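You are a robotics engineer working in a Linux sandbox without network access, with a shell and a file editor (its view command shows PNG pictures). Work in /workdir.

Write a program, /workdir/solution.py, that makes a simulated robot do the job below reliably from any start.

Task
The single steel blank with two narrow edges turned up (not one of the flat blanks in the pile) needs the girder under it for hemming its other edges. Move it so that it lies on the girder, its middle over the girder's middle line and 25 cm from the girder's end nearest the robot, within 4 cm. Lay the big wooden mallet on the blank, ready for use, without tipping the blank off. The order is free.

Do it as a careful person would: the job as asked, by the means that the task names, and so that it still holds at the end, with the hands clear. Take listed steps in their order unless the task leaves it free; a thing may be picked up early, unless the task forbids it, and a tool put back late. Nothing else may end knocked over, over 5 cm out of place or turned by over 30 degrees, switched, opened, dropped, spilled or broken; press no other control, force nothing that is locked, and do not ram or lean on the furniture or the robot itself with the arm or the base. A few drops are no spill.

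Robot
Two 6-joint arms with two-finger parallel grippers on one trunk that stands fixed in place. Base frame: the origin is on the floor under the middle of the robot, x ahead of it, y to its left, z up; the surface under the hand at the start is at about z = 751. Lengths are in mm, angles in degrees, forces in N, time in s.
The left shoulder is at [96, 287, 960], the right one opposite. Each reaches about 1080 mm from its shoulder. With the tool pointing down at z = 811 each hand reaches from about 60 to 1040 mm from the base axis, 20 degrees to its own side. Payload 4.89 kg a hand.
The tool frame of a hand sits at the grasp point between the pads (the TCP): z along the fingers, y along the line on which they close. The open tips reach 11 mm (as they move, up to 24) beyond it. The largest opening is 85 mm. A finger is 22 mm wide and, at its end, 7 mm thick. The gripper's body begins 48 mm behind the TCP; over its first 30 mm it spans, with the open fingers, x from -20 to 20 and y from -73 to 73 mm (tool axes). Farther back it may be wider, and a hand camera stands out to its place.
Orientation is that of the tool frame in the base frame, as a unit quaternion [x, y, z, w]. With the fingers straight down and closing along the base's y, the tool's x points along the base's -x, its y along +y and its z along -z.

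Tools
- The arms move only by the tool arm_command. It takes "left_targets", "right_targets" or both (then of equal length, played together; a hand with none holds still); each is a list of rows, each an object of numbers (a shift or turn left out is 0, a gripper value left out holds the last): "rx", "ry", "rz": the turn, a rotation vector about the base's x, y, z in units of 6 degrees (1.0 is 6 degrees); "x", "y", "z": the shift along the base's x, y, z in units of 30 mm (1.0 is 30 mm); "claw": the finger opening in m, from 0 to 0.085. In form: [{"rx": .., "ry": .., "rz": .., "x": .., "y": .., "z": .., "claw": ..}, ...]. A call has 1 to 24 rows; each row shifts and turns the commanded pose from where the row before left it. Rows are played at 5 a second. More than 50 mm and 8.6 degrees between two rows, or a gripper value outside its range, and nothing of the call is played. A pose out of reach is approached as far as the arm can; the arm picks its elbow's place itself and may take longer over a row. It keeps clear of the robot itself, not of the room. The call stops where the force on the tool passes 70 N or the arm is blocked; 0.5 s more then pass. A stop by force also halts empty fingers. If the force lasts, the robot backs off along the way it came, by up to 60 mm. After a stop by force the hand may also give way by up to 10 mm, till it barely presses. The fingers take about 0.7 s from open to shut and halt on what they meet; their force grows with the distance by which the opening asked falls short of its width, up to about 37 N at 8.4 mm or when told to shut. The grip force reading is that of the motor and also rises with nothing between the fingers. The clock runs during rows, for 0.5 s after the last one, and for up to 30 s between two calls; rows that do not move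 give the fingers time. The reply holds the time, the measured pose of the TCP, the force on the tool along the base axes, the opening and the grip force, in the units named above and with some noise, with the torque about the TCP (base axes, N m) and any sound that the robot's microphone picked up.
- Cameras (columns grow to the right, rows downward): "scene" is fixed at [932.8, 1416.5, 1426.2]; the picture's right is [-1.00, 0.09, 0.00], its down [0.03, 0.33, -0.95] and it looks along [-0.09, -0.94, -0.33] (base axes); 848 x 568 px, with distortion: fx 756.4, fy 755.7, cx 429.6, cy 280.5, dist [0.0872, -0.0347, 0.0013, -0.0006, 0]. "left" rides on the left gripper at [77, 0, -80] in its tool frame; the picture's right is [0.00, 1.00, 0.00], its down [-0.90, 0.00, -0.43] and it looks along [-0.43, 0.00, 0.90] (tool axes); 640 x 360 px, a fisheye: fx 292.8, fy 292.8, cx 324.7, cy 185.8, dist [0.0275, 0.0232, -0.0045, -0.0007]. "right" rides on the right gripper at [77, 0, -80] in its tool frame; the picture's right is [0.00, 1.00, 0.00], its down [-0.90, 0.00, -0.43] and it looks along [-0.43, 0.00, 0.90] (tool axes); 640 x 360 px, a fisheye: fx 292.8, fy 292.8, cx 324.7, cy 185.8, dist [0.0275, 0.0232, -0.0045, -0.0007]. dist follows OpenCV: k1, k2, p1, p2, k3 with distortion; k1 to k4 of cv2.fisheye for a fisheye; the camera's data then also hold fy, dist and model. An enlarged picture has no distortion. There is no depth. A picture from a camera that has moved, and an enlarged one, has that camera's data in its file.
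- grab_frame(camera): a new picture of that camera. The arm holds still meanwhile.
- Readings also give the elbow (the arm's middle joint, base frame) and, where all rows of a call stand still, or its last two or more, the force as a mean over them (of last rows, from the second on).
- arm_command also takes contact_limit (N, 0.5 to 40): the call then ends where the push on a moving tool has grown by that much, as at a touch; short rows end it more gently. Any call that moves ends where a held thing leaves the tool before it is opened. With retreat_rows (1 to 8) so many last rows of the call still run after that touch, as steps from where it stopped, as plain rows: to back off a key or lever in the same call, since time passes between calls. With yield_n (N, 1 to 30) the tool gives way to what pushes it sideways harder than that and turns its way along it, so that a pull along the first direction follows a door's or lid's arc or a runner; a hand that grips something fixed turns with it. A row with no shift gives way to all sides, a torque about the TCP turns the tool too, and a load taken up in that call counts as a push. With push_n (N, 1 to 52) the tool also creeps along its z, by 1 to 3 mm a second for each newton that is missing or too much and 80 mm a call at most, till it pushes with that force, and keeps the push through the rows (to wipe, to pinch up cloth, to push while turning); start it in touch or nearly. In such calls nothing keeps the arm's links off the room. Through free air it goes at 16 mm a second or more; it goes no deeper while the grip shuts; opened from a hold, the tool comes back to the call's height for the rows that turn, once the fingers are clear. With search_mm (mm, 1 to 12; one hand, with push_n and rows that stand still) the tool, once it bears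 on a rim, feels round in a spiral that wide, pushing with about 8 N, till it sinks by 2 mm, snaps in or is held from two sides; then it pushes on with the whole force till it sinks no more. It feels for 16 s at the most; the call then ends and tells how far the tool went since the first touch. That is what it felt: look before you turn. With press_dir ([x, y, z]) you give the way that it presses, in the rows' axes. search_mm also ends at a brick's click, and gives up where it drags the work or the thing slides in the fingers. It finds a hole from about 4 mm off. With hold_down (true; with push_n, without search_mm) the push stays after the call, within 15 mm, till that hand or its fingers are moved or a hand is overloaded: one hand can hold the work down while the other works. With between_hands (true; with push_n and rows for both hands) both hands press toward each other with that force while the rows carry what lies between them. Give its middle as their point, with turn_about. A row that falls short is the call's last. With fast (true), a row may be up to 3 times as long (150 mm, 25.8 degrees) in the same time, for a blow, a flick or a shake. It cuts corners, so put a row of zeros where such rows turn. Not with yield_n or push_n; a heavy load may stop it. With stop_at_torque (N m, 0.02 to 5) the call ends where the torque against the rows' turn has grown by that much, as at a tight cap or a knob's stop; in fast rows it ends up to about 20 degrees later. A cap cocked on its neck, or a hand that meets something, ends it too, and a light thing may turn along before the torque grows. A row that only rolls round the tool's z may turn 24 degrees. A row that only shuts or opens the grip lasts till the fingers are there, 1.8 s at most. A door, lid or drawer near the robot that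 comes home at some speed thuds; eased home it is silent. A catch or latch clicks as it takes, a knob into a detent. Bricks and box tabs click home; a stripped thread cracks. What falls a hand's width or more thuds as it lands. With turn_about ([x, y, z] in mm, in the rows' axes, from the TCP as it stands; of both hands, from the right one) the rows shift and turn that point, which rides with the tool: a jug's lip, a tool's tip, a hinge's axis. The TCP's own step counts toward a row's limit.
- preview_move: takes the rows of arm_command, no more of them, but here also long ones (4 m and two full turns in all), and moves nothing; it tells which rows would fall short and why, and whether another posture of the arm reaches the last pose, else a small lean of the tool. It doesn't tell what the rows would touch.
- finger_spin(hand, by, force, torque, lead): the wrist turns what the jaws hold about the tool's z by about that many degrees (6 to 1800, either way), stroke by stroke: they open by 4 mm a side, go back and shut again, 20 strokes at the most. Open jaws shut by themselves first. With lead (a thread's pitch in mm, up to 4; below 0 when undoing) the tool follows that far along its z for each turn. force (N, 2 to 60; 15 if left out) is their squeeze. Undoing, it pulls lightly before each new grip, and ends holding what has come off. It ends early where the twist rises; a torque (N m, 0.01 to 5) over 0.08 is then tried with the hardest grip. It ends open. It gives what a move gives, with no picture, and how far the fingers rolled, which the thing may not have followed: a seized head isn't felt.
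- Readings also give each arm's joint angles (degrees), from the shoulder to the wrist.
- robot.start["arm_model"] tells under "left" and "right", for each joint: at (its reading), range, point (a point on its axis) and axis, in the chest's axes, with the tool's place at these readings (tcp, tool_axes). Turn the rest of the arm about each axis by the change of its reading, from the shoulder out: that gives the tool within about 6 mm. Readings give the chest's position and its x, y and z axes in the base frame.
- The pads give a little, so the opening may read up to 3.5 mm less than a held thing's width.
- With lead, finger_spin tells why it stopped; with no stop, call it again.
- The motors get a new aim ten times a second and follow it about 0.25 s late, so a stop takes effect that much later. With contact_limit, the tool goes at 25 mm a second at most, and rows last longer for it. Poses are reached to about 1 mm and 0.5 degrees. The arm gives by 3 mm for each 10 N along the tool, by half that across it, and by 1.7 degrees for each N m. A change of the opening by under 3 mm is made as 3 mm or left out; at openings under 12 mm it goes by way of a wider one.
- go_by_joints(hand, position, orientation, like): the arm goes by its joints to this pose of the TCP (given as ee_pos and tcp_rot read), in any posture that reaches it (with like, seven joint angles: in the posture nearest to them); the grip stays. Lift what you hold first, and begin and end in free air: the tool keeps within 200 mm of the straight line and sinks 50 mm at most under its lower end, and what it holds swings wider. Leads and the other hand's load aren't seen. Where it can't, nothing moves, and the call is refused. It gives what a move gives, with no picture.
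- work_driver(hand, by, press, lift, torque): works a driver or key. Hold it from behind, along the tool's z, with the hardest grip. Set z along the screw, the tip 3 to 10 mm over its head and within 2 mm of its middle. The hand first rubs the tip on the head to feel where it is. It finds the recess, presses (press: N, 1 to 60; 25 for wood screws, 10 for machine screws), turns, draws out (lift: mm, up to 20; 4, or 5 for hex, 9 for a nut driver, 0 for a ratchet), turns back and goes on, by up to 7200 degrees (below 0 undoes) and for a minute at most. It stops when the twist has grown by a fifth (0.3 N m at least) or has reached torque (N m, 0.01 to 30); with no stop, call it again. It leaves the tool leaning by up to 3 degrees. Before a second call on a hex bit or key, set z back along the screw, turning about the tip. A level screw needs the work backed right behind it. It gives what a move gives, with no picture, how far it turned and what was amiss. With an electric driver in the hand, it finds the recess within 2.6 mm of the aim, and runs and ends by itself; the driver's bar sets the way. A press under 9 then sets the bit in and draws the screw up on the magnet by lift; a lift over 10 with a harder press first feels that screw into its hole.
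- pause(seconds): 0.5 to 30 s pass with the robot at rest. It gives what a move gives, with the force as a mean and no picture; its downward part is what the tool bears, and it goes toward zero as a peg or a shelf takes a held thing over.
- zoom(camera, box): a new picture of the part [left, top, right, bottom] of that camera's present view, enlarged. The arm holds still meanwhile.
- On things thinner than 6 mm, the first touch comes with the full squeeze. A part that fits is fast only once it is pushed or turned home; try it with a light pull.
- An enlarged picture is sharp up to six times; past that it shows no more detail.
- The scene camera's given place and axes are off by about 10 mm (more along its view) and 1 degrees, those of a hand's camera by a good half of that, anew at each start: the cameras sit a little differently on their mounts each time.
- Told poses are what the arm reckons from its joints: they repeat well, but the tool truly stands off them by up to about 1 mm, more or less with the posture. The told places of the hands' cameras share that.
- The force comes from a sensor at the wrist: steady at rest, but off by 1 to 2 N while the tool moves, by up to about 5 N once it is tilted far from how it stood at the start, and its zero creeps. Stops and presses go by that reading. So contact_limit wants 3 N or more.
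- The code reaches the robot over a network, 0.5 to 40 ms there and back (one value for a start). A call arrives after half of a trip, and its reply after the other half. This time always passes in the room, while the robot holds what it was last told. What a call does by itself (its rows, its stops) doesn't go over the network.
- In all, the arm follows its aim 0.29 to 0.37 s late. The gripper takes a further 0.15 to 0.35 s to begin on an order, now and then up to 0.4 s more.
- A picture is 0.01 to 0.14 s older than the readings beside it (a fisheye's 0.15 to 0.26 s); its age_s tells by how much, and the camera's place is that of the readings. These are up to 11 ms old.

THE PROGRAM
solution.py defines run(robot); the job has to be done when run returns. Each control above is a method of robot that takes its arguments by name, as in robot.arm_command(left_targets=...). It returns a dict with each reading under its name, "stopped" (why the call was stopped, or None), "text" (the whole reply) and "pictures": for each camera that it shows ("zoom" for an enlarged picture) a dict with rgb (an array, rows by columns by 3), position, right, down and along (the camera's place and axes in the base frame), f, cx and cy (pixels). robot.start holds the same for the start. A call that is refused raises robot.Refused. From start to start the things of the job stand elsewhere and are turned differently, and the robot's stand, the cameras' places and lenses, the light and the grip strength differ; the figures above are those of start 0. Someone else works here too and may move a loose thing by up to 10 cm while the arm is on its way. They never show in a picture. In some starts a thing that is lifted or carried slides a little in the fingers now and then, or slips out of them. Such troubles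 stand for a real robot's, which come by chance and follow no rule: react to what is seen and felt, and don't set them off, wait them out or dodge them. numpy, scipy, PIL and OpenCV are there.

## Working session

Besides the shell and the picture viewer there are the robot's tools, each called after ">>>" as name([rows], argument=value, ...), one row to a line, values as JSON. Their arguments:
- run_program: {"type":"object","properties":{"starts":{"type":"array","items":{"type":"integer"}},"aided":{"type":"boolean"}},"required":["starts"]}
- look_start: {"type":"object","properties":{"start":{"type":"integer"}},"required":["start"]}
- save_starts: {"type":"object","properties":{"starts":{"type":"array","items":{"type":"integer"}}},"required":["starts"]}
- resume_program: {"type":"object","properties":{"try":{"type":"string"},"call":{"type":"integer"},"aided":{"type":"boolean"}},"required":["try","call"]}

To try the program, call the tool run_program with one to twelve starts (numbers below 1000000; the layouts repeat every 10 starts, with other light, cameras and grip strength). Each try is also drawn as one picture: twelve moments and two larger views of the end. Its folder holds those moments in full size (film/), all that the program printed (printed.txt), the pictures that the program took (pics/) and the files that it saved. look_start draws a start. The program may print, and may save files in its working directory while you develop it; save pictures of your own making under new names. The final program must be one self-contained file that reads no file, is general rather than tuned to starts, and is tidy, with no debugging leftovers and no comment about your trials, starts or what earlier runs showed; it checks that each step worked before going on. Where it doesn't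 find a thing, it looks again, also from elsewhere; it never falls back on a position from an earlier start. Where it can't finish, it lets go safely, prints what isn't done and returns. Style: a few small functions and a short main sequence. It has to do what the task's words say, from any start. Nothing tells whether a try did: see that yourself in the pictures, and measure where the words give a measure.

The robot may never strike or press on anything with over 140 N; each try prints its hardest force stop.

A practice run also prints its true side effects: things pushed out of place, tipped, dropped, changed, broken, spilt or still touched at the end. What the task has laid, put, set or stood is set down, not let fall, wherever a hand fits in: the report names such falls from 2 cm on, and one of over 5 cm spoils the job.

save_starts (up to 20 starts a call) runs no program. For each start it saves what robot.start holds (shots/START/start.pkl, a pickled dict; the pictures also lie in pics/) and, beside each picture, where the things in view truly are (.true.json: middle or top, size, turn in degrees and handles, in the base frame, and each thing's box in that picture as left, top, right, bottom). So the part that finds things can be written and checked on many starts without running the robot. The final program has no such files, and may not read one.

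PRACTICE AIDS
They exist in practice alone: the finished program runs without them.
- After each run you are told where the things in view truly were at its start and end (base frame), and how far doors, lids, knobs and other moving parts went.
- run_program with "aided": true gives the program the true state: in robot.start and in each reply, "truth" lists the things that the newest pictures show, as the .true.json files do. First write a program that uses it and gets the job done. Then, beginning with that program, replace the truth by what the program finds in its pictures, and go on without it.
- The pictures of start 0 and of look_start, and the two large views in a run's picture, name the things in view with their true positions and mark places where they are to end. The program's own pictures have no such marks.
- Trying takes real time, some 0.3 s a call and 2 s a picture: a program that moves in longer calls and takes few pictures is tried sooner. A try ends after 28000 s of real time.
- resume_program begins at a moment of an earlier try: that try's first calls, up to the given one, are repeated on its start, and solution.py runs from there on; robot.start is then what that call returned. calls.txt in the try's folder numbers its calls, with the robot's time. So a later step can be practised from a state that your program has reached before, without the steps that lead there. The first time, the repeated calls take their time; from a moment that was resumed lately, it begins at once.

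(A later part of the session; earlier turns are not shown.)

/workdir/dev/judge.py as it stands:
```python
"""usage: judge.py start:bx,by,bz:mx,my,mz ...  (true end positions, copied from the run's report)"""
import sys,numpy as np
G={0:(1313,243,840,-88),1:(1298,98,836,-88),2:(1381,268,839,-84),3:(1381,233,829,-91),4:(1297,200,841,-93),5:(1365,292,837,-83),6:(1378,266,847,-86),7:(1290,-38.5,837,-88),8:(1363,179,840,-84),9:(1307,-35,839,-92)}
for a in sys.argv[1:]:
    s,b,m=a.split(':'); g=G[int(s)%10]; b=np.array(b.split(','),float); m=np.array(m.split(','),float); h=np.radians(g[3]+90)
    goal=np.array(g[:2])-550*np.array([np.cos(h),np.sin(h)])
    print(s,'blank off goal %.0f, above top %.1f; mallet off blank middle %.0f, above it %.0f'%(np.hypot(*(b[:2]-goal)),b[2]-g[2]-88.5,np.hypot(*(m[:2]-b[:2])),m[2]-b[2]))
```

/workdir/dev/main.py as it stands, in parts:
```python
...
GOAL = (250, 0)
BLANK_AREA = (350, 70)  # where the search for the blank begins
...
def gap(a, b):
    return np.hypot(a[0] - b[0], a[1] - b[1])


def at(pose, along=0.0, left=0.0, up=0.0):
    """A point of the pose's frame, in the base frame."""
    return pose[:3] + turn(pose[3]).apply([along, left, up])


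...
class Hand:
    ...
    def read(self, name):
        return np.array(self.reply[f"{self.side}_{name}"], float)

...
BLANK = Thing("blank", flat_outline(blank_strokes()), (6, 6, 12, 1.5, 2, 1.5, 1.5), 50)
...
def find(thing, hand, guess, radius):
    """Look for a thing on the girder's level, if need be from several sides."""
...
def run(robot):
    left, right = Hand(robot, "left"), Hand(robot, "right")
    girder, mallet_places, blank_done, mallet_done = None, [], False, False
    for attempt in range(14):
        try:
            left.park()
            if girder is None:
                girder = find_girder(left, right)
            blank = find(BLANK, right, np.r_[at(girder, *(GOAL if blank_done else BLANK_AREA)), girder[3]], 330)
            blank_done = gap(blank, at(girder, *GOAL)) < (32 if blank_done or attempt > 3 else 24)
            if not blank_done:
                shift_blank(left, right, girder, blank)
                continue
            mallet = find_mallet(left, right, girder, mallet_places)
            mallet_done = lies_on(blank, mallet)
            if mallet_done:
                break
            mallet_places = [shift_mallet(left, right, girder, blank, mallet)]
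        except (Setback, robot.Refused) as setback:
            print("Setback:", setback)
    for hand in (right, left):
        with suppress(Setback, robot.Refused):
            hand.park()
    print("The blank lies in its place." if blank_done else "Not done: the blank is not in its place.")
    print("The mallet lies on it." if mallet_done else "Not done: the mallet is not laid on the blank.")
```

>>> run_program(starts=[100,101,102,103,104,105,106,107,108,109], aided=true)

```text
start 100: the program ran to its end; ended at 365 s after 160 calls; force stops 0; side effects: none; picture: runs/013_start100/film.png
truly, at the start (base frame, mm): half-hemmed blank middle [982.0, 394.0, 932.0], turned -84.0 degrees; steel girder middle [1313.0, 243.0, 840.0], turned -88.0 degrees; wooden mallet middle [533.0, -301.0, 783.0], turned 1.0 degrees; lock end hem of the half-hemmed blank middle [763.0, 372.0, 932.0], turned to -0.0 degrees (shut 0.0, open 90.0); lock end flange of the half-hemmed blank middle [792.0, 375.0, 932.0], turned to -0.0 degrees (shut 0.0, open 90.0)
truly, at the end (base frame, mm): half-hemmed blank middle [764.0, 212.0, 929.0], turned -94.0 degrees; steel girder middle [1313.0, 243.0, 840.0], turned -88.0 degrees; wooden mallet middle [765.0, 221.0, 962.0], turned 2.0 degrees; lock end hem of the half-hemmed blank middle [544.0, 228.0, 929.0], turned to 0.0 degrees (shut 0.0, open 90.0); lock end flange of the half-hemmed blank middle [573.0, 226.0, 929.0], turned to -0.2 degrees (shut 0.0, open 90.0); left side hem of the half-hemmed blank middle [778.0, 392.0, 933.0], turned to 138.0 degrees (shut 0.0, open 90.0)
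truly, parts that move: lock end hem of the half-hemmed blank turns from 0 (shut) to 90 (open) degrees: -0 at the start, -0 to -0 on the way, 0 at the end; lock end flange of the half-hemmed blank turns from 0 (shut) to 90 (open) degrees: -0 at the start, -0.2 to -0 on the way, -0.2 at the end; left side flange of the half-hemmed blank turns from 0 (shut) to 90 (open) degrees: -0 at the start, -0 to -0 on the way, -0 at the end; left side hem of the half-hemmed blank turns from 0 (shut) to 90 (open) degrees: 138 at the start, 138 to 138 on the way, 138 at the end; right side flange of the half-hemmed blank turns from 0 (shut) to 90 (open) degrees: 0 at the start, 0 to 0 on the way, -0 at the end; right side hem of the half-hemmed blank turns from 0 (shut) to 90 (open) degrees: 62 at the start, 62 to 62 on the way, 62 at the end; lock end hem of the first blank turns from 0 (shut) to 90 (open) degrees: 0 at the start, 0 to 0 on the way, 0 at the end; lock end flange of the first blank turns from 0 (shut) to 90 (open) degrees: 0 at the start, 0 to 0 on the way, 0 at the end
FAULT 0 ('open', 0.1)
Setback: forced slip
The blank lies in its place.
The mallet lies on it.

start 101: the program ran to its end; ended at 320 s after 139 calls; force stops 0; side effects: none; picture: runs/013_start101/film.png
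truly, at the start (base frame, mm): half-hemmed blank middle [969.0, 251.0, 929.0], turned -85.0 degrees; steel girder middle [1298.0, 98.0, 836.0], turned -88.0 degrees; wooden mallet middle [696.0, -613.0, 778.0], turned 110.0 degrees; lock end hem of the half-hemmed blank middle [749.0, 231.0, 929.0], turned to -0.0 degrees (shut 0.0, open 90.0); lock end flange of the half-hemmed blank middle [778.0, 234.0, 929.0], turned to -0.0 degrees (shut 0.0, open 90.0)
truly, at the end (base frame, mm): half-hemmed blank middle [749.0, 73.0, 925.0], turned -95.0 degrees; steel girder middle [1298.0, 98.0, 836.0], turned -88.0 degrees; wooden mallet middle [745.0, 72.0, 956.0], turned 2.0 degrees
truly, parts that move: lock end hem of the half-hemmed blank turns from 0 (shut) to 90 (open) degrees: -0 at the start, -0 to -0 on the way, 0 at the end; lock end flange of the half-hemmed blank turns from 0 (shut) to 90 (open) degrees: -0 at the start, -0.2 to -0 on the way, -0.2 at the end; left side hem of the half-hemmed blank turns from 0 (shut) to 90 (open) degrees: 138 at the start, 138 to 138 on the way, 138 at the end; left side flange of the half-hemmed blank turns from 0 (shut) to 90 (open) degrees: -0 at the start, -0 to -0 on the way, -0 at the end; lock end hem of the first blank turns from 0 (shut) to 90 (open) degrees: 0 at the start, 0 to 0 on the way, 0 at the end; lock end flange of the first blank turns from 0 (shut) to 90 (open) degrees: 0 at the start, 0 to 0 on the way, 0 at the end; lock end hem of the sixth blank turns from 0 (shut) to 90 (open) degrees: 0 at the start, 0 to 0 on the way, 0 at the end; right side flange of the half-hemmed blank turns from 0 (shut) to 90 (open) degrees: 0 at the start, 0 to 0 on the way, -0 at the end
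FAULT 1 ('shut', 0.2)
Setback: forced slip
The blank lies in its place.
The mallet lies on it.

start 102: the program ran to its end; ended at 380 s after 163 calls; force stops 0; side effects: none; picture: runs/013_start102/film.png
truly, at the start (base frame, mm): half-hemmed blank middle [1042.0, 397.0, 932.0], turned -81.0 degrees; steel girder middle [1381.0, 268.0, 839.0], turned -84.0 degrees; wooden mallet middle [922.0, -281.0, 783.0], turned -156.0 degrees; lock end hem of the half-hemmed blank middle [824.0, 361.0, 932.0], turned to -0.0 degrees (shut 0.0, open 90.0); lock end flange of the half-hemmed blank middle [853.0, 366.0, 932.0], turned to -0.0 degrees (shut 0.0, open 90.0)
truly, at the end (base frame, mm): half-hemmed blank middle [833.0, 198.0, 928.0], turned -91.0 degrees; steel girder middle [1381.0, 268.0, 839.0], turned -84.0 degrees; wooden mallet middle [830.0, 209.0, 961.0], turned 7.0 degrees
truly, parts that move: lock end hem of the half-hemmed blank turns from 0 (shut) to 90 (open) degrees: -0 at the start, -0 to -0 on the way, -0 at the end; lock end flange of the half-hemmed blank turns from 0 (shut) to 90 (open) degrees: -0 at the start, -0.2 to -0 on the way, -0.2 at the end; left side flange of the half-hemmed blank turns from 0 (shut) to 90 (open) degrees: -0 at the start, -0 to -0 on the way, -0 at the end; left side hem of the half-hemmed blank turns from 0 (shut) to 90 (open) degrees: 138 at the start, 138 to 138 on the way, 138 at the end; lock end hem of the first blank turns from 0 (shut) to 90 (open) degrees: 0 at the start, 0 to 0 on the way, 0 at the end; lock end flange of the first blank turns from 0 (shut) to 90 (open) degrees: 0 at the start, 0 to 0 on the way, 0 at the end; lock end hem of the sixth blank turns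 from 0 (shut) to 90 (open) degrees: 0 at the start, 0 to 0 on the way, 0 at the end; right side flange of the half-hemmed blank turns from 0 (shut) to 90 (open) degrees: 0 at the start, 0 to 0 on the way, -0 at the end
FAULT 2 ('shut', 0.5)
Setback: forced slip
The blank lies in its place.
The mallet lies on it.

start 103: the program ran to its end; ended at 369 s after 161 calls; force stops 0; side effects: none; picture: runs/013_start103/film.png
truly, at the start (base frame, mm): half-hemmed blank middle [1062.0, 406.0, 916.0], turned -88.0 degrees; steel girder middle [1381.0, 233.0, 829.0], turned -91.0 degrees; wooden mallet middle [616.0, -394.0, 771.0], turned 44.0 degrees; lock end hem of the half-hemmed blank middle [842.0, 400.0, 916.0], turned to 0.0 degrees (shut 0.0, open 90.0); lock end flange of the half-hemmed blank middle [871.0, 400.0, 916.0], turned to 0.0 degrees (shut 0.0, open 90.0)
truly, at the end (base frame, mm): half-hemmed blank middle [829.0, 238.0, 918.0], turned -99.0 degrees; steel girder middle [1381.0, 233.0, 829.0], turned -91.0 degrees; wooden mallet middle [835.0, 246.0, 949.0], turned -2.0 degrees; lock end hem of the half-hemmed blank middle [610.0, 271.0, 918.0], turned to 0.0 degrees (shut 0.0, open 90.0); lock end flange of the half-hemmed blank middle [639.0, 266.0, 918.0], turned to -0.3 degrees (shut 0.0, open 90.0)
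truly, parts that move: lock end hem of the half-hemmed blank turns from 0 (shut) to 90 (open) degrees: 0 at the start, 0 to 0 on the way, 0 at the end; lock end flange of the half-hemmed blank turns from 0 (shut) to 90 (open) degrees: 0 at the start, -0.3 to 0 on the way, -0.3 at the end; left side flange of the half-hemmed blank turns from 0 (shut) to 90 (open) degrees: -0 at the start, -0 to -0 on the way, -0 at the end; left side hem of the half-hemmed blank turns from 0 (shut) to 90 (open) degrees: 138 at the start, 138 to 138 on the way, 138 at the end; lock end hem of the first blank turns from 0 (shut) to 90 (open) degrees: 0 at the start, 0 to 0 on the way, 0 at the end; lock end flange of the first blank turns from 0 (shut) to 90 (open) degrees: 0 at the start, 0 to 0 on the way, 0 at the end; lock end hem of the sixth blank turns from 0 (shut) to 90 (open) degrees: 0 at the start, 0 to 0 on the way, 0 at the end; right side flange of the half-hemmed blank turns from 0 (shut) to 90 (open) degrees: -0 at the start, -0 to -0 on the way, -0 at the end
FAULT 3 ('open', 0.35)
Setback: forced slip
The blank lies in its place.
The mallet lies on it.

start 104: the program ran to its end; ended at 370 s after 163 calls; force stops 0; side effects: none; picture: runs/013_start104/film.png
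truly, at the start (base frame, mm): half-hemmed blank middle [982.0, 381.0, 926.0], turned -90.0 degrees; steel girder middle [1297.0, 200.0, 841.0], turned -93.0 degrees; wooden mallet middle [692.0, -350.0, 782.0], turned -179.0 degrees; lock end hem of the half-hemmed blank middle [761.0, 380.0, 926.0], turned to 0.0 degrees (shut 0.0, open 90.0); lock end flange of the half-hemmed blank middle [791.0, 380.0, 926.0], turned to 0.0 degrees (shut 0.0, open 90.0)
truly, at the end (base frame, mm): half-hemmed blank middle [746.0, 215.0, 930.0], turned -100.0 degrees; steel girder middle [1297.0, 200.0, 841.0], turned -93.0 degrees; wooden mallet middle [743.0, 227.0, 960.0], turned -4.0 degrees; lock end hem of the half-hemmed blank middle [528.0, 255.0, 930.0], turned to 0.0 degrees (shut 0.0, open 90.0); lock end flange of the half-hemmed blank middle [557.0, 249.0, 930.0], turned to -0.2 degrees (shut 0.0, open 90.0); left side hem of the half-hemmed blank middle [778.0, 392.0, 934.0], turned to 138.0 degrees (shut 0.0, open 90.0)
truly, parts that move: lock end hem of the half-hemmed blank turns from 0 (shut) to 90 (open) degrees: 0 at the start, 0 to 0 on the way, 0 at the end; lock end flange of the half-hemmed blank turns from 0 (shut) to 90 (open) degrees: 0 at the start, -0.2 to 0 on the way, -0.2 at the end; left side flange of the half-hemmed blank turns from 0 (shut) to 90 (open) degrees: -0 at the start, -0 to -0 on the way, -0 at the end; left side hem of the half-hemmed blank turns from 0 (shut) to 90 (open) degrees: 138 at the start, 138 to 138 on the way, 138 at the end; right side flange of the half-hemmed blank turns from 0 (shut) to 90 (open) degrees: -0 at the start, -0 to -0 on the way, -0 at the end; right side hem of the half-hemmed blank turns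 from 0 (shut) to 90 (open) degrees: 62 at the start, 62 to 62 on the way, 62 at the end; lock end flange of the first blank turns from 0 (shut) to 90 (open) degrees: 0 at the start, 0 to 0 on the way, 0 at the end; lock end hem of the sixth blank turns from 0 (shut) to 90 (open) degrees: 0 at the start, 0 to 0 on the way, 0 at the end
FAULT 4 ('shut', 0.75)
Setback: forced slip
The blank lies in its place.
The mallet lies on it.

start 105: the program ran to its end; ended at 372 s after 162 calls; force stops 0; side effects: none; picture: runs/013_start105/film.png
truly, at the start (base frame, mm): half-hemmed blank middle [1025.0, 419.0, 926.0], turned -80.0 degrees; steel girder middle [1365.0, 292.0, 837.0], turned -83.0 degrees; wooden mallet middle [599.0, -368.0, 780.0], turned 19.0 degrees; lock end hem of the half-hemmed blank middle [808.0, 382.0, 926.0], turned to 0.0 degrees (shut 0.0, open 90.0); lock end flange of the half-hemmed blank middle [836.0, 387.0, 926.0], turned to 0.0 degrees (shut 0.0, open 90.0)
truly, at the end (base frame, mm): half-hemmed blank middle [822.0, 220.0, 926.0], turned -91.0 degrees; steel girder middle [1365.0, 292.0, 837.0], turned -83.0 degrees; wooden mallet middle [815.0, 222.0, 958.0], turned 6.0 degrees; lock end hem of the half-hemmed blank middle [601.0, 223.0, 926.0], turned to 0.0 degrees (shut 0.0, open 90.0)
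truly, parts that move: lock end hem of the half-hemmed blank turns from 0 (shut) to 90 (open) degrees: 0 at the start, 0 to 0 on the way, 0 at the end; lock end flange of the half-hemmed blank turns from 0 (shut) to 90 (open) degrees: 0 at the start, -0.1 to 0 on the way, -0.1 at the end; left side flange of the half-hemmed blank turns from 0 (shut) to 90 (open) degrees: -0 at the start, -0 to -0 on the way, -0 at the end; left side hem of the half-hemmed blank turns from 0 (shut) to 90 (open) degrees: 138 at the start, 138 to 138 on the way, 138 at the end; lock end hem of the first blank turns from 0 (shut) to 90 (open) degrees: 0 at the start, 0 to 0 on the way, 0 at the end; lock end flange of the first blank turns from 0 (shut) to 90 (open) degrees: 0 at the start, 0 to 0 on the way, 0 at the end; lock end hem of the sixth blank turns from 0 (shut) to 90 (open) degrees: 0 at the start, 0 to 0 on the way, 0 at the end; right side flange of the half-hemmed blank turns from 0 (shut) to 90 (open) degrees: -0 at the start, -0 to -0 on the way, -0 at the end
FAULT 5 ('twist', 0.6)
Setback: forced slip
The blank lies in its place.
The mallet lies on it.

start 106: the program ran to its end; ended at 307 s after 137 calls; force stops 0; side effects: none; picture: runs/013_start106/film.png
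truly, at the start (base frame, mm): half-hemmed blank middle [1045.0, 410.0, 932.0], turned -83.0 degrees; steel girder middle [1378.0, 266.0, 847.0], turned -86.0 degrees; wooden mallet middle [832.0, -399.0, 790.0], turned 160.0 degrees
truly, at the end (base frame, mm): half-hemmed blank middle [829.0, 218.0, 936.0], turned -94.0 degrees; steel girder middle [1378.0, 266.0, 847.0], turned -86.0 degrees; wooden mallet middle [821.0, 224.0, 969.0], turned 3.0 degrees; lock end hem of the half-hemmed blank middle [609.0, 234.0, 936.0], turned to 0.0 degrees (shut 0.0, open 90.0); lock end flange of the half-hemmed blank middle [638.0, 232.0, 936.0], turned to -0.5 degrees (shut 0.0, open 90.0)
truly, parts that move: lock end hem of the half-hemmed blank turns from 0 (shut) to 90 (open) degrees: 0 at the start, 0 to 0 on the way, 0 at the end; lock end flange of the half-hemmed blank turns from 0 (shut) to 90 (open) degrees: 0 at the start, -0.5 to 0 on the way, -0.5 at the end; left side flange of the half-hemmed blank turns from 0 (shut) to 90 (open) degrees: -0 at the start, -0 to -0 on the way, -0 at the end; left side hem of the half-hemmed blank turns from 0 (shut) to 90 (open) degrees: 138 at the start, 138 to 138 on the way, 138 at the end; lock end flange of the first blank turns from 0 (shut) to 90 (open) degrees: 0 at the start, 0 to 0 on the way, 0 at the end; lock end hem of the sixth blank turns from 0 (shut) to 90 (open) degrees: 0 at the start, 0 to 0 on the way, 0 at the end; right side flange of the half-hemmed blank turns from 0 (shut) to 90 (open) degrees: -0 at the start, -0 to -0 on the way, -0 at the end; right side hem of the half-hemmed blank turns from 0 (shut) to 90 (open) degrees: 62 at the start, 62 to 62 on the way, 62 at the end
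FAULT 6 ('turn', 14)
The blank lies in its place.
The mallet lies on it.

start 107: the program ran to its end; ended at 375 s after 163 calls; force stops 0; side effects: none; picture: runs/013_start107/film.png
truly, at the start (base frame, mm): half-hemmed blank middle [962.0, 116.0, 924.0], turned -85.0 degrees; steel girder middle [1290.0, -38.0, 837.0], turned -88.0 degrees; wooden mallet middle [743.0, -546.0, 781.0], turned 161.0 degrees; lock end hem of the half-hemmed blank middle [742.0, 96.0, 924.0], turned to 0.0 degrees (shut 0.0, open 90.0); lock end flange of the half-hemmed blank middle [771.0, 99.0, 924.0], turned to 0.0 degrees (shut 0.0, open 90.0)
truly, at the end (base frame, mm): half-hemmed blank middle [746.0, -67.0, 926.0], turned -95.0 degrees; steel girder middle [1290.0, -38.0, 837.0], turned -88.0 degrees; wooden mallet middle [743.0, -56.0, 959.0], turned 1.0 degrees
truly, parts that move: lock end hem of the half-hemmed blank turns from 0 (shut) to 90 (open) degrees: 0 at the start, 0 to 0 on the way, 0 at the end; lock end flange of the half-hemmed blank turns from 0 (shut) to 90 (open) degrees: 0 at the start, -0.2 to 0 on the way, -0.2 at the end; right side hem of the half-hemmed blank turns from 0 (shut) to 90 (open) degrees: 62 at the start, 62 to 62 on the way, 62 at the end; right side flange of the half-hemmed blank turns from 0 (shut) to 90 (open) degrees: -0 at the start, -0 to -0 on the way, -0 at the end; left side hem of the half-hemmed blank turns from 0 (shut) to 90 (open) degrees: 138 at the start, 138 to 138 on the way, 138 at the end; left side flange of the half-hemmed blank turns from 0 (shut) to 90 (open) degrees: -0 at the start, -0 to -0 on the way, -0 at the end; lock end hem of the sixth blank turns from 0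 (shut) to 90 (open) degrees: 0 at the start, 0 to 0 on the way, 0 at the end; lock end hem of the fifth blank turns from 0 (shut) to 90 (open) degrees: 0 at the start, 0 to 0 on the way, 0 at the end
FAULT 7 ('twist', 0.85)
Setback: forced slip
The blank lies in its place.
The mallet lies on it.

start 108: the program ran to its end; ended at 382 s after 161 calls; force stops 0; side effects: none; picture: runs/013_start108/film.png
truly, at the start (base frame, mm): half-hemmed blank middle [1024.0, 309.0, 928.0], turned -81.0 degrees; steel girder middle [1363.0, 179.0, 840.0], turned -84.0 degrees; wooden mallet middle [816.0, -375.0, 784.0], turned 171.0 degrees; lock end hem of the half-hemmed blank middle [806.0, 273.0, 928.0], turned to 0.0 degrees (shut 0.0, open 90.0); lock end flange of the half-hemmed blank middle [835.0, 277.0, 928.0], turned to 0.0 degrees (shut 0.0, open 90.0)
truly, at the end (base frame, mm): half-hemmed blank middle [819.0, 110.0, 929.0], turned -91.0 degrees; steel girder middle [1363.0, 179.0, 840.0], turned -84.0 degrees; wooden mallet middle [815.0, 127.0, 962.0], turned 5.0 degrees
truly, parts that move: lock end hem of the half-hemmed blank turns from 0 (shut) to 90 (open) degrees: 0 at the start, 0 to 0 on the way, 0 at the end; lock end flange of the half-hemmed blank turns from 0 (shut) to 90 (open) degrees: 0 at the start, -0.3 to 0 on the way, -0.3 at the end; left side hem of the half-hemmed blank turns from 0 (shut) to 90 (open) degrees: 138 at the start, 138 to 138 on the way, 138 at the end; left side flange of the half-hemmed blank turns from 0 (shut) to 90 (open) degrees: -0 at the start, -0 to -0 on the way, -0 at the end; lock end hem of the first blank turns from 0 (shut) to 90 (open) degrees: 0 at the start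, 0 to 0 on the way, 0 at the end; lock end flange of the first blank turns from 0 (shut) to 90 (open) degrees: 0 at the start, 0 to 0 on the way, 0 at the end; lock end hem of the sixth blank turns from 0 (shut) to 90 (open) degrees: 0 at the start, 0 to 0 on the way, 0 at the end; right side flange of the half-hemmed blank turns from 0 (shut) to 90 (open) degrees: -0 at the start, -0 to -0 on the way, -0 at the end
FAULT 8 ('open', 0.7)
Setback: forced slip
The blank lies in its place.
The mallet lies on it.

start 109: the program ran to its end; ended at 312 s after 138 calls; force stops 0; side effects: none; picture: runs/013_start109/film.png
truly, at the start (base frame, mm): half-hemmed blank middle [988.0, 210.0, 942.0], turned -90.0 degrees; steel girder middle [1307.0, -35.0, 839.0], turned -92.0 degrees; wooden mallet middle [629.0, -546.0, 783.0], turned 44.0 degrees; lock end hem of the half-hemmed blank middle [767.0, 209.0, 942.0], turned to -0.0 degrees (shut 0.0, open 90.0)
truly, at the end (base frame, mm): half-hemmed blank middle [761.0, -22.0, 928.0], turned -99.0 degrees; steel girder middle [1307.0, -35.0, 839.0], turned -92.0 degrees; wooden mallet middle [754.0, -21.0, 961.0], turned -3.0 degrees
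truly, parts that move: lock end hem of the half-hemmed blank turns from 0 (shut) to 90 (open) degrees: -0 at the start, -0 to -0 on the way, 0 at the end; lock end flange of the half-hemmed blank turns from 0 (shut) to 90 (open) degrees: -0 at the start, -0.3 to -0 on the way, -0.3 at the end; left side hem of the half-hemmed blank turns from 0 (shut) to 90 (open) degrees: 138 at the start, 138 to 138 on the way, 138 at the end; left side flange of the half-hemmed blank turns from 0 (shut) to 90 (open) degrees: -0 at the start, -0 to -0 on the way, -0 at the end; lock end hem of the sixth blank turns from 0 (shut) to 90 (open) degrees: 0 at the start, 0 to 0 on the way, 0 at the end; lock end hem of the fifth blank turns from 0 (shut) to 90 (open) degrees: 0 at the start, 0 to 0 on the way, 0 at the end; lock end hem of the first blank turns from 0 (shut) to 90 (open) degrees: 0 at the start, 0 to 0 on the way, 0 at the end; lock end flange of the first blank turns from 0 (shut) to 90 (open) degrees: 0 at the start, 0 to 0 on the way, 0 at the end
FAULT 9 ('shut', 0.85)
Setback: forced slip
The blank lies in its place.
The mallet lies on it.
```

```bash
cd /workdir; python3 - <<'E'
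s=open('dev/main.py').read()
def rep(a,b):
    global s
    assert s.count(a)==1,(s.count(a),a)
    s=s.replace(a,b)
rep('''            blank = find(BLANK, right, np.r_[at(girder, *(GOAL if blank_done else BLANK_AREA)), girder[3]], 330)
            blank_done = gap(blank, at(girder, *GOAL)) < (32 if blank_done or attempt > 3 else 24)
''','''            was_done, blank_done = blank_done, False
            blank = find(BLANK, right, np.r_[at(girder, *(GOAL if was_done else BLANK_AREA)), girder[3]], 330)
            blank_done = gap(blank, at(girder, *GOAL)) < (32 if was_done or attempt > 3 else 24)
''')
open('dev/main.py','w').write(s)
E
cp dev/main.py dev/main_v2.py; cp dev/main.py solution.py; python3 -m pyflakes solution.py 2>&1 | head; python3 -c "import solution"; awk 'length>120' solution.py; wc -l solution.py
```

```text
python3.13: No module named pyflakes
            ends = [drawn_back(*handle_pose(mallet, hold, 32), room) for room in (0, 220)] + [drawn_back(*poses[-1], 100)]
631 solution.py
```

>>> run_program(starts=[200,311,422,533,644,755,866,977,1088,1199])

```text
start 200: the program ran to its end; ended at 284 s after 121 calls; force stops 0; side effects: none; picture: runs/014_start200/film.png
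truly, at the start (base frame, mm): half-hemmed blank middle [982.0, 394.0, 932.0], turned -84.0 degrees; steel girder middle [1313.0, 243.0, 840.0], turned -88.0 degrees; wooden mallet middle [533.0, -301.0, 783.0], turned 1.0 degrees; lock end hem of the half-hemmed blank middle [763.0, 372.0, 932.0], turned to -0.0 degrees (shut 0.0, open 90.0); lock end flange of the half-hemmed blank middle [792.0, 375.0, 932.0], turned to -0.0 degrees (shut 0.0, open 90.0); left side hem of the half-hemmed blank middle [965.0, 573.0, 939.0], turned to 138.0 degrees (shut 0.0, open 90.0); left side flange of the half-hemmed blank middle [966.0, 554.0, 935.0], turned to -0.0 degrees (shut 0.0, open 90.0)
truly, at the end (base frame, mm): half-hemmed blank middle [770.0, 216.0, 929.0], turned -95.0 degrees; steel girder middle [1313.0, 243.0, 840.0], turned -88.0 degrees; wooden mallet middle [769.0, 218.0, 962.0], turned 2.0 degrees; lock end hem of the half-hemmed blank middle [550.0, 234.0, 929.0], turned to 0.0 degrees (shut 0.0, open 90.0); lock end flange of the half-hemmed blank middle [579.0, 232.0, 929.0], turned to -0.2 degrees (shut 0.0, open 90.0)
truly, parts that move: lock end hem of the half-hemmed blank turns from 0 (shut) to 90 (open) degrees: -0 at the start, -0 to -0 on the way, 0 at the end; lock end flange of the half-hemmed blank turns from 0 (shut) to 90 (open) degrees: -0 at the start, -0.2 to -0 on the way, -0.2 at the end; left side hem of the half-hemmed blank turns from 0 (shut) to 90 (open) degrees: 138 at the start, 138 to 138 on the way, 138 at the end; left side flange of the half-hemmed blank turns from 0 (shut) to 90 (open) degrees: -0 at the start, -0 to -0 on the way, -0 at the end; right side flange of the half-hemmed blank turns from 0 (shut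) to 90 (open) degrees: 0 at the start, 0 to 0 on the way, -0 at the end; right side hem of the half-hemmed blank turns from 0 (shut) to 90 (open) degrees: 62 at the start, 62 to 62 on the way, 62 at the end; lock end hem of the first blank turns from 0 (shut) to 90 (open) degrees: 0 at the start, 0 to 0 on the way, 0 at the end; lock end flange of the first blank turns from 0 (shut) to 90 (open) degrees: 0 at the start, 0 to 0 on the way, 0 at the end
The blank lies in its place.
The mallet lies on it.

start 311: the program ran to its end; ended at 220 s after 97 calls; force stops 0; side effects: none; picture: runs/014_start311/film.png
truly, at the start (base frame, mm): half-hemmed blank middle [969.0, 251.0, 929.0], turned -85.0 degrees; steel girder middle [1298.0, 98.0, 836.0], turned -88.0 degrees; wooden mallet middle [696.0, -613.0, 778.0], turned 110.0 degrees; lock end hem of the half-hemmed blank middle [749.0, 231.0, 929.0], turned to -0.0 degrees (shut 0.0, open 90.0); lock end flange of the half-hemmed blank middle [778.0, 234.0, 929.0], turned to -0.0 degrees (shut 0.0, open 90.0)
truly, at the end (base frame, mm): half-hemmed blank middle [752.0, 69.0, 925.0], turned -95.0 degrees; steel girder middle [1298.0, 98.0, 836.0], turned -88.0 degrees; wooden mallet middle [747.0, 71.0, 956.0], turned 1.0 degrees
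truly, parts that move: lock end hem of the half-hemmed blank turns from 0 (shut) to 90 (open) degrees: -0 at the start, -0 to -0 on the way, 0 at the end; lock end flange of the half-hemmed blank turns from 0 (shut) to 90 (open) degrees: -0 at the start, -0.2 to -0 on the way, -0.2 at the end; left side hem of the half-hemmed blank turns from 0 (shut) to 90 (open) degrees: 138 at the start, 138 to 138 on the way, 138 at the end; left side flange of the half-hemmed blank turns from 0 (shut) to 90 (open) degrees: -0 at the start, -0 to -0 on the way, -0 at the end; lock end hem of the first blank turns from 0 (shut) to 90 (open) degrees: 0 at the start, 0 to 0 on the way, 0 at the end; lock end flange of the first blank turns from 0 (shut) to 90 (open) degrees: 0 at the start, 0 to 0 on the way, 0 at the end; lock end hem of the sixth blank turns from 0 (shut) to 90 (open) degrees: 0 at the start, 0 to 0 on the way, 0 at the end; right side flange of the half-hemmed blank turns from 0 (shut) to 90 (open) degrees: 0 at the start, 0 to 0 on the way, -0 at the end
The blank lies in its place.
The mallet lies on it.

start 422: the program ran to its end; ended at 291 s after 123 calls; force stops 0; side effects: none; picture: runs/014_start422/film.png
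truly, at the start (base frame, mm): half-hemmed blank middle [1042.0, 397.0, 932.0], turned -81.0 degrees; steel girder middle [1381.0, 268.0, 839.0], turned -84.0 degrees; wooden mallet middle [922.0, -281.0, 783.0], turned -156.0 degrees; lock end hem of the half-hemmed blank middle [824.0, 361.0, 932.0], turned to -0.0 degrees (shut 0.0, open 90.0); lock end flange of the half-hemmed blank middle [853.0, 366.0, 932.0], turned to -0.0 degrees (shut 0.0, open 90.0)
truly, at the end (base frame, mm): half-hemmed blank middle [839.0, 203.0, 928.0], turned -91.0 degrees; steel girder middle [1381.0, 268.0, 839.0], turned -84.0 degrees; wooden mallet middle [828.0, 214.0, 961.0], turned 7.0 degrees
truly, parts that move: lock end hem of the half-hemmed blank turns from 0 (shut) to 90 (open) degrees: -0 at the start, -0 to -0 on the way, -0 at the end; lock end flange of the half-hemmed blank turns from 0 (shut) to 90 (open) degrees: -0 at the start, -0.2 to -0 on the way, -0.2 at the end; left side flange of the half-hemmed blank turns from 0 (shut) to 90 (open) degrees: -0 at the start, -0 to -0 on the way, -0 at the end; left side hem of the half-hemmed blank turns from 0 (shut) to 90 (open) degrees: 138 at the start, 138 to 138 on the way, 138 at the end; lock end hem of the first blank turns from 0 (shut) to 90 (open) degrees: 0 at the start, 0 to 0 on the way, 0 at the end; lock end flange of the first blank turns from 0 (shut) to 90 (open) degrees: 0 at the start, 0 to 0 on the way, 0 at the end; lock end hem of the sixth blank turns from 0 (shut) to 90 (open) degrees: 0 at the start, 0 to 0 on the way, 0 at the end; right side flange of the half-hemmed blank turns from 0 (shut) to 90 (open) degrees: 0 at the start, 0 to 0 on the way, -0 at the end
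The blank lies in its place.
The mallet lies on it.

start 533: the program ran to its end; ended at 284 s after 122 calls; force stops 0; side effects: none; picture: runs/014_start533/film.png
truly, at the start (base frame, mm): half-hemmed blank middle [1062.0, 406.0, 916.0], turned -88.0 degrees; steel girder middle [1381.0, 233.0, 829.0], turned -91.0 degrees; wooden mallet middle [616.0, -394.0, 771.0], turned 44.0 degrees; lock end hem of the half-hemmed blank middle [842.0, 400.0, 916.0], turned to 0.0 degrees (shut 0.0, open 90.0); lock end flange of the half-hemmed blank middle [871.0, 400.0, 916.0], turned to 0.0 degrees (shut 0.0, open 90.0)
truly, at the end (base frame, mm): half-hemmed blank middle [835.0, 233.0, 918.0], turned -99.0 degrees; steel girder middle [1381.0, 233.0, 829.0], turned -91.0 degrees; wooden mallet middle [818.0, 243.0, 949.0], turned -2.0 degrees; lock end hem of the half-hemmed blank middle [617.0, 268.0, 918.0], turned to -0.0 degrees (shut 0.0, open 90.0); lock end flange of the half-hemmed blank middle [646.0, 263.0, 918.0], turned to -0.2 degrees (shut 0.0, open 90.0)
truly, parts that move: lock end hem of the half-hemmed blank turns from 0 (shut) to 90 (open) degrees: 0 at the start, 0 to 0 on the way, -0 at the end; lock end flange of the half-hemmed blank turns from 0 (shut) to 90 (open) degrees: 0 at the start, -0.2 to 0 on the way, -0.2 at the end; left side flange of the half-hemmed blank turns from 0 (shut) to 90 (open) degrees: -0 at the start, -0 to -0 on the way, -0 at the end; left side hem of the half-hemmed blank turns from 0 (shut) to 90 (open) degrees: 138 at the start, 138 to 138 on the way, 138 at the end; lock end hem of the first blank turns from 0 (shut) to 90 (open) degrees: 0 at the start, 0 to 0 on the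 way, 0 at the end; lock end flange of the first blank turns from 0 (shut) to 90 (open) degrees: 0 at the start, 0 to 0 on the way, 0 at the end; lock end hem of the sixth blank turns from 0 (shut) to 90 (open) degrees: 0 at the start, 0 to 0 on the way, 0 at the end; right side flange of the half-hemmed blank turns from 0 (shut) to 90 (open) degrees: -0 at the start, -0 to -0 on the way, -0 at the end
The blank lies in its place.
The mallet lies on it.

start 644: the program ran to its end; ended at 286 s after 122 calls; force stops 0; side effects: none; picture: runs/014_start644/film.png
truly, at the start (base frame, mm): half-hemmed blank middle [982.0, 381.0, 926.0], turned -90.0 degrees; steel girder middle [1297.0, 200.0, 841.0], turned -93.0 degrees; wooden mallet middle [692.0, -350.0, 782.0], turned -179.0 degrees; lock end hem of the half-hemmed blank middle [761.0, 380.0, 926.0], turned to 0.0 degrees (shut 0.0, open 90.0); lock end flange of the half-hemmed blank middle [791.0, 380.0, 926.0], turned to 0.0 degrees (shut 0.0, open 90.0)
truly, at the end (base frame, mm): half-hemmed blank middle [756.0, 220.0, 930.0], turned -100.0 degrees; steel girder middle [1297.0, 200.0, 841.0], turned -93.0 degrees; wooden mallet middle [755.0, 210.0, 960.0], turned -3.0 degrees; lock end hem of the half-hemmed blank middle [539.0, 257.0, 930.0], turned to -0.0 degrees (shut 0.0, open 90.0); lock end flange of the half-hemmed blank middle [567.0, 252.0, 930.0], turned to -0.2 degrees (shut 0.0, open 90.0)
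truly, parts that move: lock end hem of the half-hemmed blank turns from 0 (shut) to 90 (open) degrees: 0 at the start, 0 to 0 on the way, -0 at the end; lock end flange of the half-hemmed blank turns from 0 (shut) to 90 (open) degrees: 0 at the start, -0.2 to 0 on the way, -0.2 at the end; left side flange of the half-hemmed blank turns from 0 (shut) to 90 (open) degrees: -0 at the start, -0 to -0 on the way, -0 at the end; left side hem of the half-hemmed blank turns from 0 (shut) to 90 (open) degrees: 138 at the start, 138 to 138 on the way, 138 at the end; right side flange of the half-hemmed blank turns from 0 (shut) to 90 (open) degrees: -0 at the start, -0 to -0 on the way, -0 at the end; right side hem of the half-hemmed blank turns from 0 (shut) to 90 (open) degrees: 62 at the start, 62 to 62 on the way, 62 at the end; lock end flange of the first blank turns from 0 (shut) to 90 (open) degrees: 0 at the start, 0 to 0 on the way, 0 at the end; lock end hem of the sixth blank turns from 0 (shut) to 90 (open) degrees: 0 at the start, 0 to 0 on the way, 0 at the end
The blank lies in its place.
The mallet lies on it.

start 755: the program ran to its end; ended at 289 s after 129 calls; force stops 0; side effects: none; picture: runs/014_start755/film.png
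truly, at the start (base frame, mm): half-hemmed blank middle [1025.0, 419.0, 926.0], turned -80.0 degrees; steel girder middle [1365.0, 292.0, 837.0], turned -83.0 degrees; wooden mallet middle [599.0, -368.0, 780.0], turned 19.0 degrees; lock end hem of the half-hemmed blank middle [808.0, 382.0, 926.0], turned to 0.0 degrees (shut 0.0, open 90.0); lock end flange of the half-hemmed blank middle [836.0, 387.0, 926.0], turned to 0.0 degrees (shut 0.0, open 90.0)
truly, at the end (base frame, mm): half-hemmed blank middle [823.0, 218.0, 926.0], turned -90.0 degrees; steel girder middle [1365.0, 292.0, 837.0], turned -83.0 degrees; wooden mallet middle [821.0, 217.0, 958.0], turned 6.0 degrees
truly, parts that move: lock end hem of the half-hemmed blank turns from 0 (shut) to 90 (open) degrees: 0 at the start, 0 to 0 on the way, 0 at the end; lock end flange of the half-hemmed blank turns from 0 (shut) to 90 (open) degrees: 0 at the start, -0.1 to 0 on the way, -0.1 at the end; left side flange of the half-hemmed blank turns from 0 (shut) to 90 (open) degrees: -0 at the start, -0 to -0 on the way, -0 at the end; left side hem of the half-hemmed blank turns from 0 (shut) to 90 (open) degrees: 138 at the start, 138 to 138 on the way, 138 at the end; lock end hem of the first blank turns from 0 (shut) to 90 (open) degrees: 0 at the start, 0 to 0 on the way, 0 at the end; lock end flange of the first blank turns from 0 (shut) to 90 (open) degrees: 0 at the start, 0 to 0 on the way, 0 at the end; lock end hem of the sixth blank turns from 0 (shut) to 90 (open) degrees: 0 at the start, 0 to 0 on the way, 0 at the end; right side flange of the half-hemmed blank turns from 0 (shut) to 90 (open) degrees: -0 at the start, -0 to -0 on the way, -0 at the end
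The blank lies in its place.
The mallet lies on it.

start 866: the program ran to its end; ended at 291 s after 122 calls; force stops 0; side effects: none; picture: runs/014_start866/film.png
truly, at the start (base frame, mm): half-hemmed blank middle [1045.0, 410.0, 932.0], turned -83.0 degrees; steel girder middle [1378.0, 266.0, 847.0], turned -86.0 degrees; wooden mallet middle [832.0, -399.0, 790.0], turned 160.0 degrees
truly, at the end (base frame, mm): half-hemmed blank middle [833.0, 223.0, 936.0], turned -94.0 degrees; steel girder middle [1378.0, 266.0, 847.0], turned -86.0 degrees; wooden mallet middle [823.0, 222.0, 969.0], turned 3.0 degrees; lock end hem of the half-hemmed blank middle [612.0, 238.0, 936.0], turned to 0.0 degrees (shut 0.0, open 90.0); lock end flange of the half-hemmed blank middle [641.0, 236.0, 936.0], turned to -0.2 degrees (shut 0.0, open 90.0)
truly, parts that move: lock end hem of the half-hemmed blank turns from 0 (shut) to 90 (open) degrees: 0 at the start, 0 to 0 on the way, 0 at the end; lock end flange of the half-hemmed blank turns from 0 (shut) to 90 (open) degrees: 0 at the start, -0.2 to 0 on the way, -0.2 at the end; left side flange of the half-hemmed blank turns from 0 (shut) to 90 (open) degrees: -0 at the start, -0 to -0 on the way, -0 at the end; left side hem of the half-hemmed blank turns from 0 (shut) to 90 (open) degrees: 138 at the start, 138 to 138 on the way, 138 at the end; lock end flange of the first blank turns from 0 (shut) to 90 (open) degrees: 0 at the start, 0 to 0 on the way, 0 at the end; lock end hem of the sixth blank turns from 0 (shut) to 90 (open) degrees: 0 at the start, 0 to 0 on the way, 0 at the end; right side flange of the half-hemmed blank turns from 0 (shut) to 90 (open) degrees: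 -0 at the start, -0 to -0 on the way, -0 at the end; right side hem of the half-hemmed blank turns from 0 (shut) to 90 (open) degrees: 62 at the start, 62 to 62 on the way, 62 at the end
The blank lies in its place.
The mallet lies on it.

start 977: the program ran to its end; ended at 293 s after 123 calls; force stops 0; side effects: none; picture: runs/014_start977/film.png
truly, at the start (base frame, mm): half-hemmed blank middle [962.0, 116.0, 924.0], turned -85.0 degrees; steel girder middle [1290.0, -39.0, 837.0], turned -88.0 degrees; wooden mallet middle [743.0, -546.0, 781.0], turned 161.0 degrees
truly, at the end (base frame, mm): half-hemmed blank middle [753.0, -65.0, 926.0], turned -94.0 degrees; steel girder middle [1290.0, -39.0, 837.0], turned -88.0 degrees; wooden mallet middle [743.0, -60.0, 959.0], turned 2.0 degrees
truly, parts that move: lock end hem of the half-hemmed blank turns from 0 (shut) to 90 (open) degrees: 0 at the start, 0 to 0 on the way, -0 at the end; lock end flange of the half-hemmed blank turns from 0 (shut) to 90 (open) degrees: 0 at the start, -0.2 to 0 on the way, -0.2 at the end; right side hem of the half-hemmed blank turns from 0 (shut) to 90 (open) degrees: 62 at the start, 62 to 62 on the way, 62 at the end; left side hem of the half-hemmed blank turns from 0 (shut) to 90 (open) degrees: 138 at the start, 138 to 138 on the way, 138 at the end; left side flange of the half-hemmed blank turns from 0 (shut) to 90 (open) degrees: -0 at the start, -0 to -0 on the way, -0 at the end; lock end hem of the sixth blank turns from 0 (shut) to 90 (open) degrees: 0 at the start, 0 to 0 on the way, 0 at the end; lock end hem of the fifth blank turns from 0 (shut) to 90 (open) degrees: 0 at the start, 0 to 0 on the way, 0 at the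 end; lock end flange of the sixth blank turns from 0 (shut) to 90 (open) degrees: 0 at the start, 0 to 0 on the way, 0 at the end
The blank lies in its place.
The mallet lies on it.

start 1088: the program ran to its end; ended at 290 s after 123 calls; force stops 0; side effects: none; picture: runs/014_start1088/film.png
truly, at the start (base frame, mm): half-hemmed blank middle [1024.0, 309.0, 928.0], turned -81.0 degrees; steel girder middle [1363.0, 179.0, 840.0], turned -84.0 degrees; wooden mallet middle [816.0, -375.0, 784.0], turned 171.0 degrees; lock end hem of the half-hemmed blank middle [806.0, 273.0, 928.0], turned to 0.0 degrees (shut 0.0, open 90.0); lock end flange of the half-hemmed blank middle [835.0, 277.0, 928.0], turned to 0.0 degrees (shut 0.0, open 90.0)
truly, at the end (base frame, mm): half-hemmed blank middle [827.0, 117.0, 929.0], turned -90.0 degrees; steel girder middle [1363.0, 179.0, 840.0], turned -84.0 degrees; wooden mallet middle [812.0, 117.0, 962.0], turned 6.0 degrees
truly, parts that move: lock end hem of the half-hemmed blank turns from 0 (shut) to 90 (open) degrees: 0 at the start, 0 to 0 on the way, -0 at the end; lock end flange of the half-hemmed blank turns from 0 (shut) to 90 (open) degrees: 0 at the start, -0.2 to 0 on the way, -0.2 at the end; left side hem of the half-hemmed blank turns from 0 (shut) to 90 (open) degrees: 138 at the start, 138 to 138 on the way, 138 at the end; left side flange of the half-hemmed blank turns from 0 (shut) to 90 (open) degrees: -0 at the start, -0 to -0 on the way, -0 at the end; lock end hem of the first blank turns from 0 (shut) to 90 (open) degrees: 0 at the start, 0 to 0 on the way, 0 at the end; lock end flange of the first blank turns from 0 (shut) to 90 (open) degrees: 0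 at the start, 0 to 0 on the way, 0 at the end; lock end hem of the sixth blank turns from 0 (shut) to 90 (open) degrees: 0 at the start, 0 to 0 on the way, 0 at the end; right side flange of the half-hemmed blank turns from 0 (shut) to 90 (open) degrees: -0 at the start, -0 to -0 on the way, -0 at the end
The blank lies in its place.
The mallet lies on it.

start 1199: the program ran to its end; ended at 230 s after 96 calls; force stops 0; side effects: none; picture: runs/014_start1199/film.png
truly, at the start (base frame, mm): half-hemmed blank middle [988.0, 210.0, 942.0], turned -90.0 degrees; steel girder middle [1307.0, -35.0, 839.0], turned -92.0 degrees; wooden mallet middle [629.0, -546.0, 783.0], turned 44.0 degrees; lock end hem of the half-hemmed blank middle [767.0, 209.0, 942.0], turned to -0.0 degrees (shut 0.0, open 90.0); lock end flange of the half-hemmed blank middle [796.0, 209.0, 942.0], turned to -0.0 degrees (shut 0.0, open 90.0)
truly, at the end (base frame, mm): half-hemmed blank middle [755.0, -17.0, 928.0], turned -99.0 degrees; steel girder middle [1307.0, -35.0, 839.0], turned -92.0 degrees; wooden mallet middle [757.0, -11.0, 961.0], turned -3.0 degrees
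truly, parts that move: lock end hem of the half-hemmed blank turns from 0 (shut) to 90 (open) degrees: -0 at the start, -0 to -0 on the way, 0 at the end; lock end flange of the half-hemmed blank turns from 0 (shut) to 90 (open) degrees: -0 at the start, -0.2 to -0 on the way, -0.2 at the end; right side hem of the half-hemmed blank turns from 0 (shut) to 90 (open) degrees: 62 at the start, 62 to 62 on the way, 62 at the end; right side flange of the half-hemmed blank turns from 0 (shut) to 90 (open) degrees: -0 at the start, -0 to -0 on the way, -0 at the end; left side hem of the half-hemmed blank turns from 0 (shut) to 90 (open) degrees: 138 at the start, 138 to 138 on the way, 138 at the end; left side flange of the half-hemmed blank turns from 0 (shut) to 90 (open) degrees: -0 at the start, -0 to -0 on the way, -0 at the end; lock end hem of the sixth blank turns from 0 (shut) to 90 (open) degrees: 0 at the start, 0 to 0 on the way, 0 at the end; lock end hem of the fifth blank turns from 0 (shut) to 90 (open) degrees: 0 at the start, 0 to 0 on the way, 0 at the end
The blank lies in its place.
The mallet lies on it.
```

```bash
cd /workdir; python3 dev/judge.py 200:770,216,929:769,218,962 311:752,69,925:747,71,956 422:839,203,928:828,214,961 533:835,233,918:818,243,949 644:756,220,930:755,210,960 755:823,218,926:821,217,958 866:833,223,936:823,222,969 977:753,-65,926:743,-60,959 1088:827,117,929:812,117,962 1199:755,-17,928:757,-11,961; cut -c1-160 runs/014_start755/calls.txt | sed -n 45,75p
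```

```text
200 blank off goal 10, above top 0.5; mallet off blank middle 2, above it 33
311 blank off goal 10, above top 0.5; mallet off blank middle 5, above it 31
422 blank off goal 9, above top 0.5; mallet off blank middle 16, above it 33
533 blank off goal 10, above top 0.5; mallet off blank middle 20, above it 31
644 blank off goal 12, above top 0.5; mallet off blank middle 10, above it 30
755 blank off goal 8, above top 0.5; mallet off blank middle 2, above it 32
866 blank off goal 6, above top 0.5; mallet off blank middle 10, above it 33
977 blank off goal 15, above top 0.5; mallet off blank middle 11, above it 33
1088 blank off goal 12, above top 0.5; mallet off blank middle 15, above it 33
1199 blank off goal 3, above top 0.5; mallet off blank middle 6, above it 33
45 97.3 s arm_command
46 101.8 s arm_command
47 103.5 s arm_command
48 103.5 s grab_frame
49 105.8 s arm_command
50 105.8 s grab_frame
51 108.6 s arm_command
52 109.9 s arm_command
53 111.4 s arm_command
54 112.6 s arm_command
55 112.6 s grab_frame
56 114.9 s arm_command
57 114.9 s grab_frame
58 120.6 s arm_command
59 122.6 s arm_command
60 124.9 s arm_command
61 127.0 s arm_command
62 131.0 s arm_command
63 133.1 s arm_command
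64 136.7 s go_by_joints
65 140.9 s arm_command
66 140.9 s grab_frame
67 143.2 s arm_command
68 143.2 s grab_frame
69 147.8 s arm_command
70 147.8 s grab_frame
71 150.1 s arm_command
72 150.1 s grab_frame
73 156.0 s arm_command
74 156.0 s grab_frame
75 158.4 s arm_command
```

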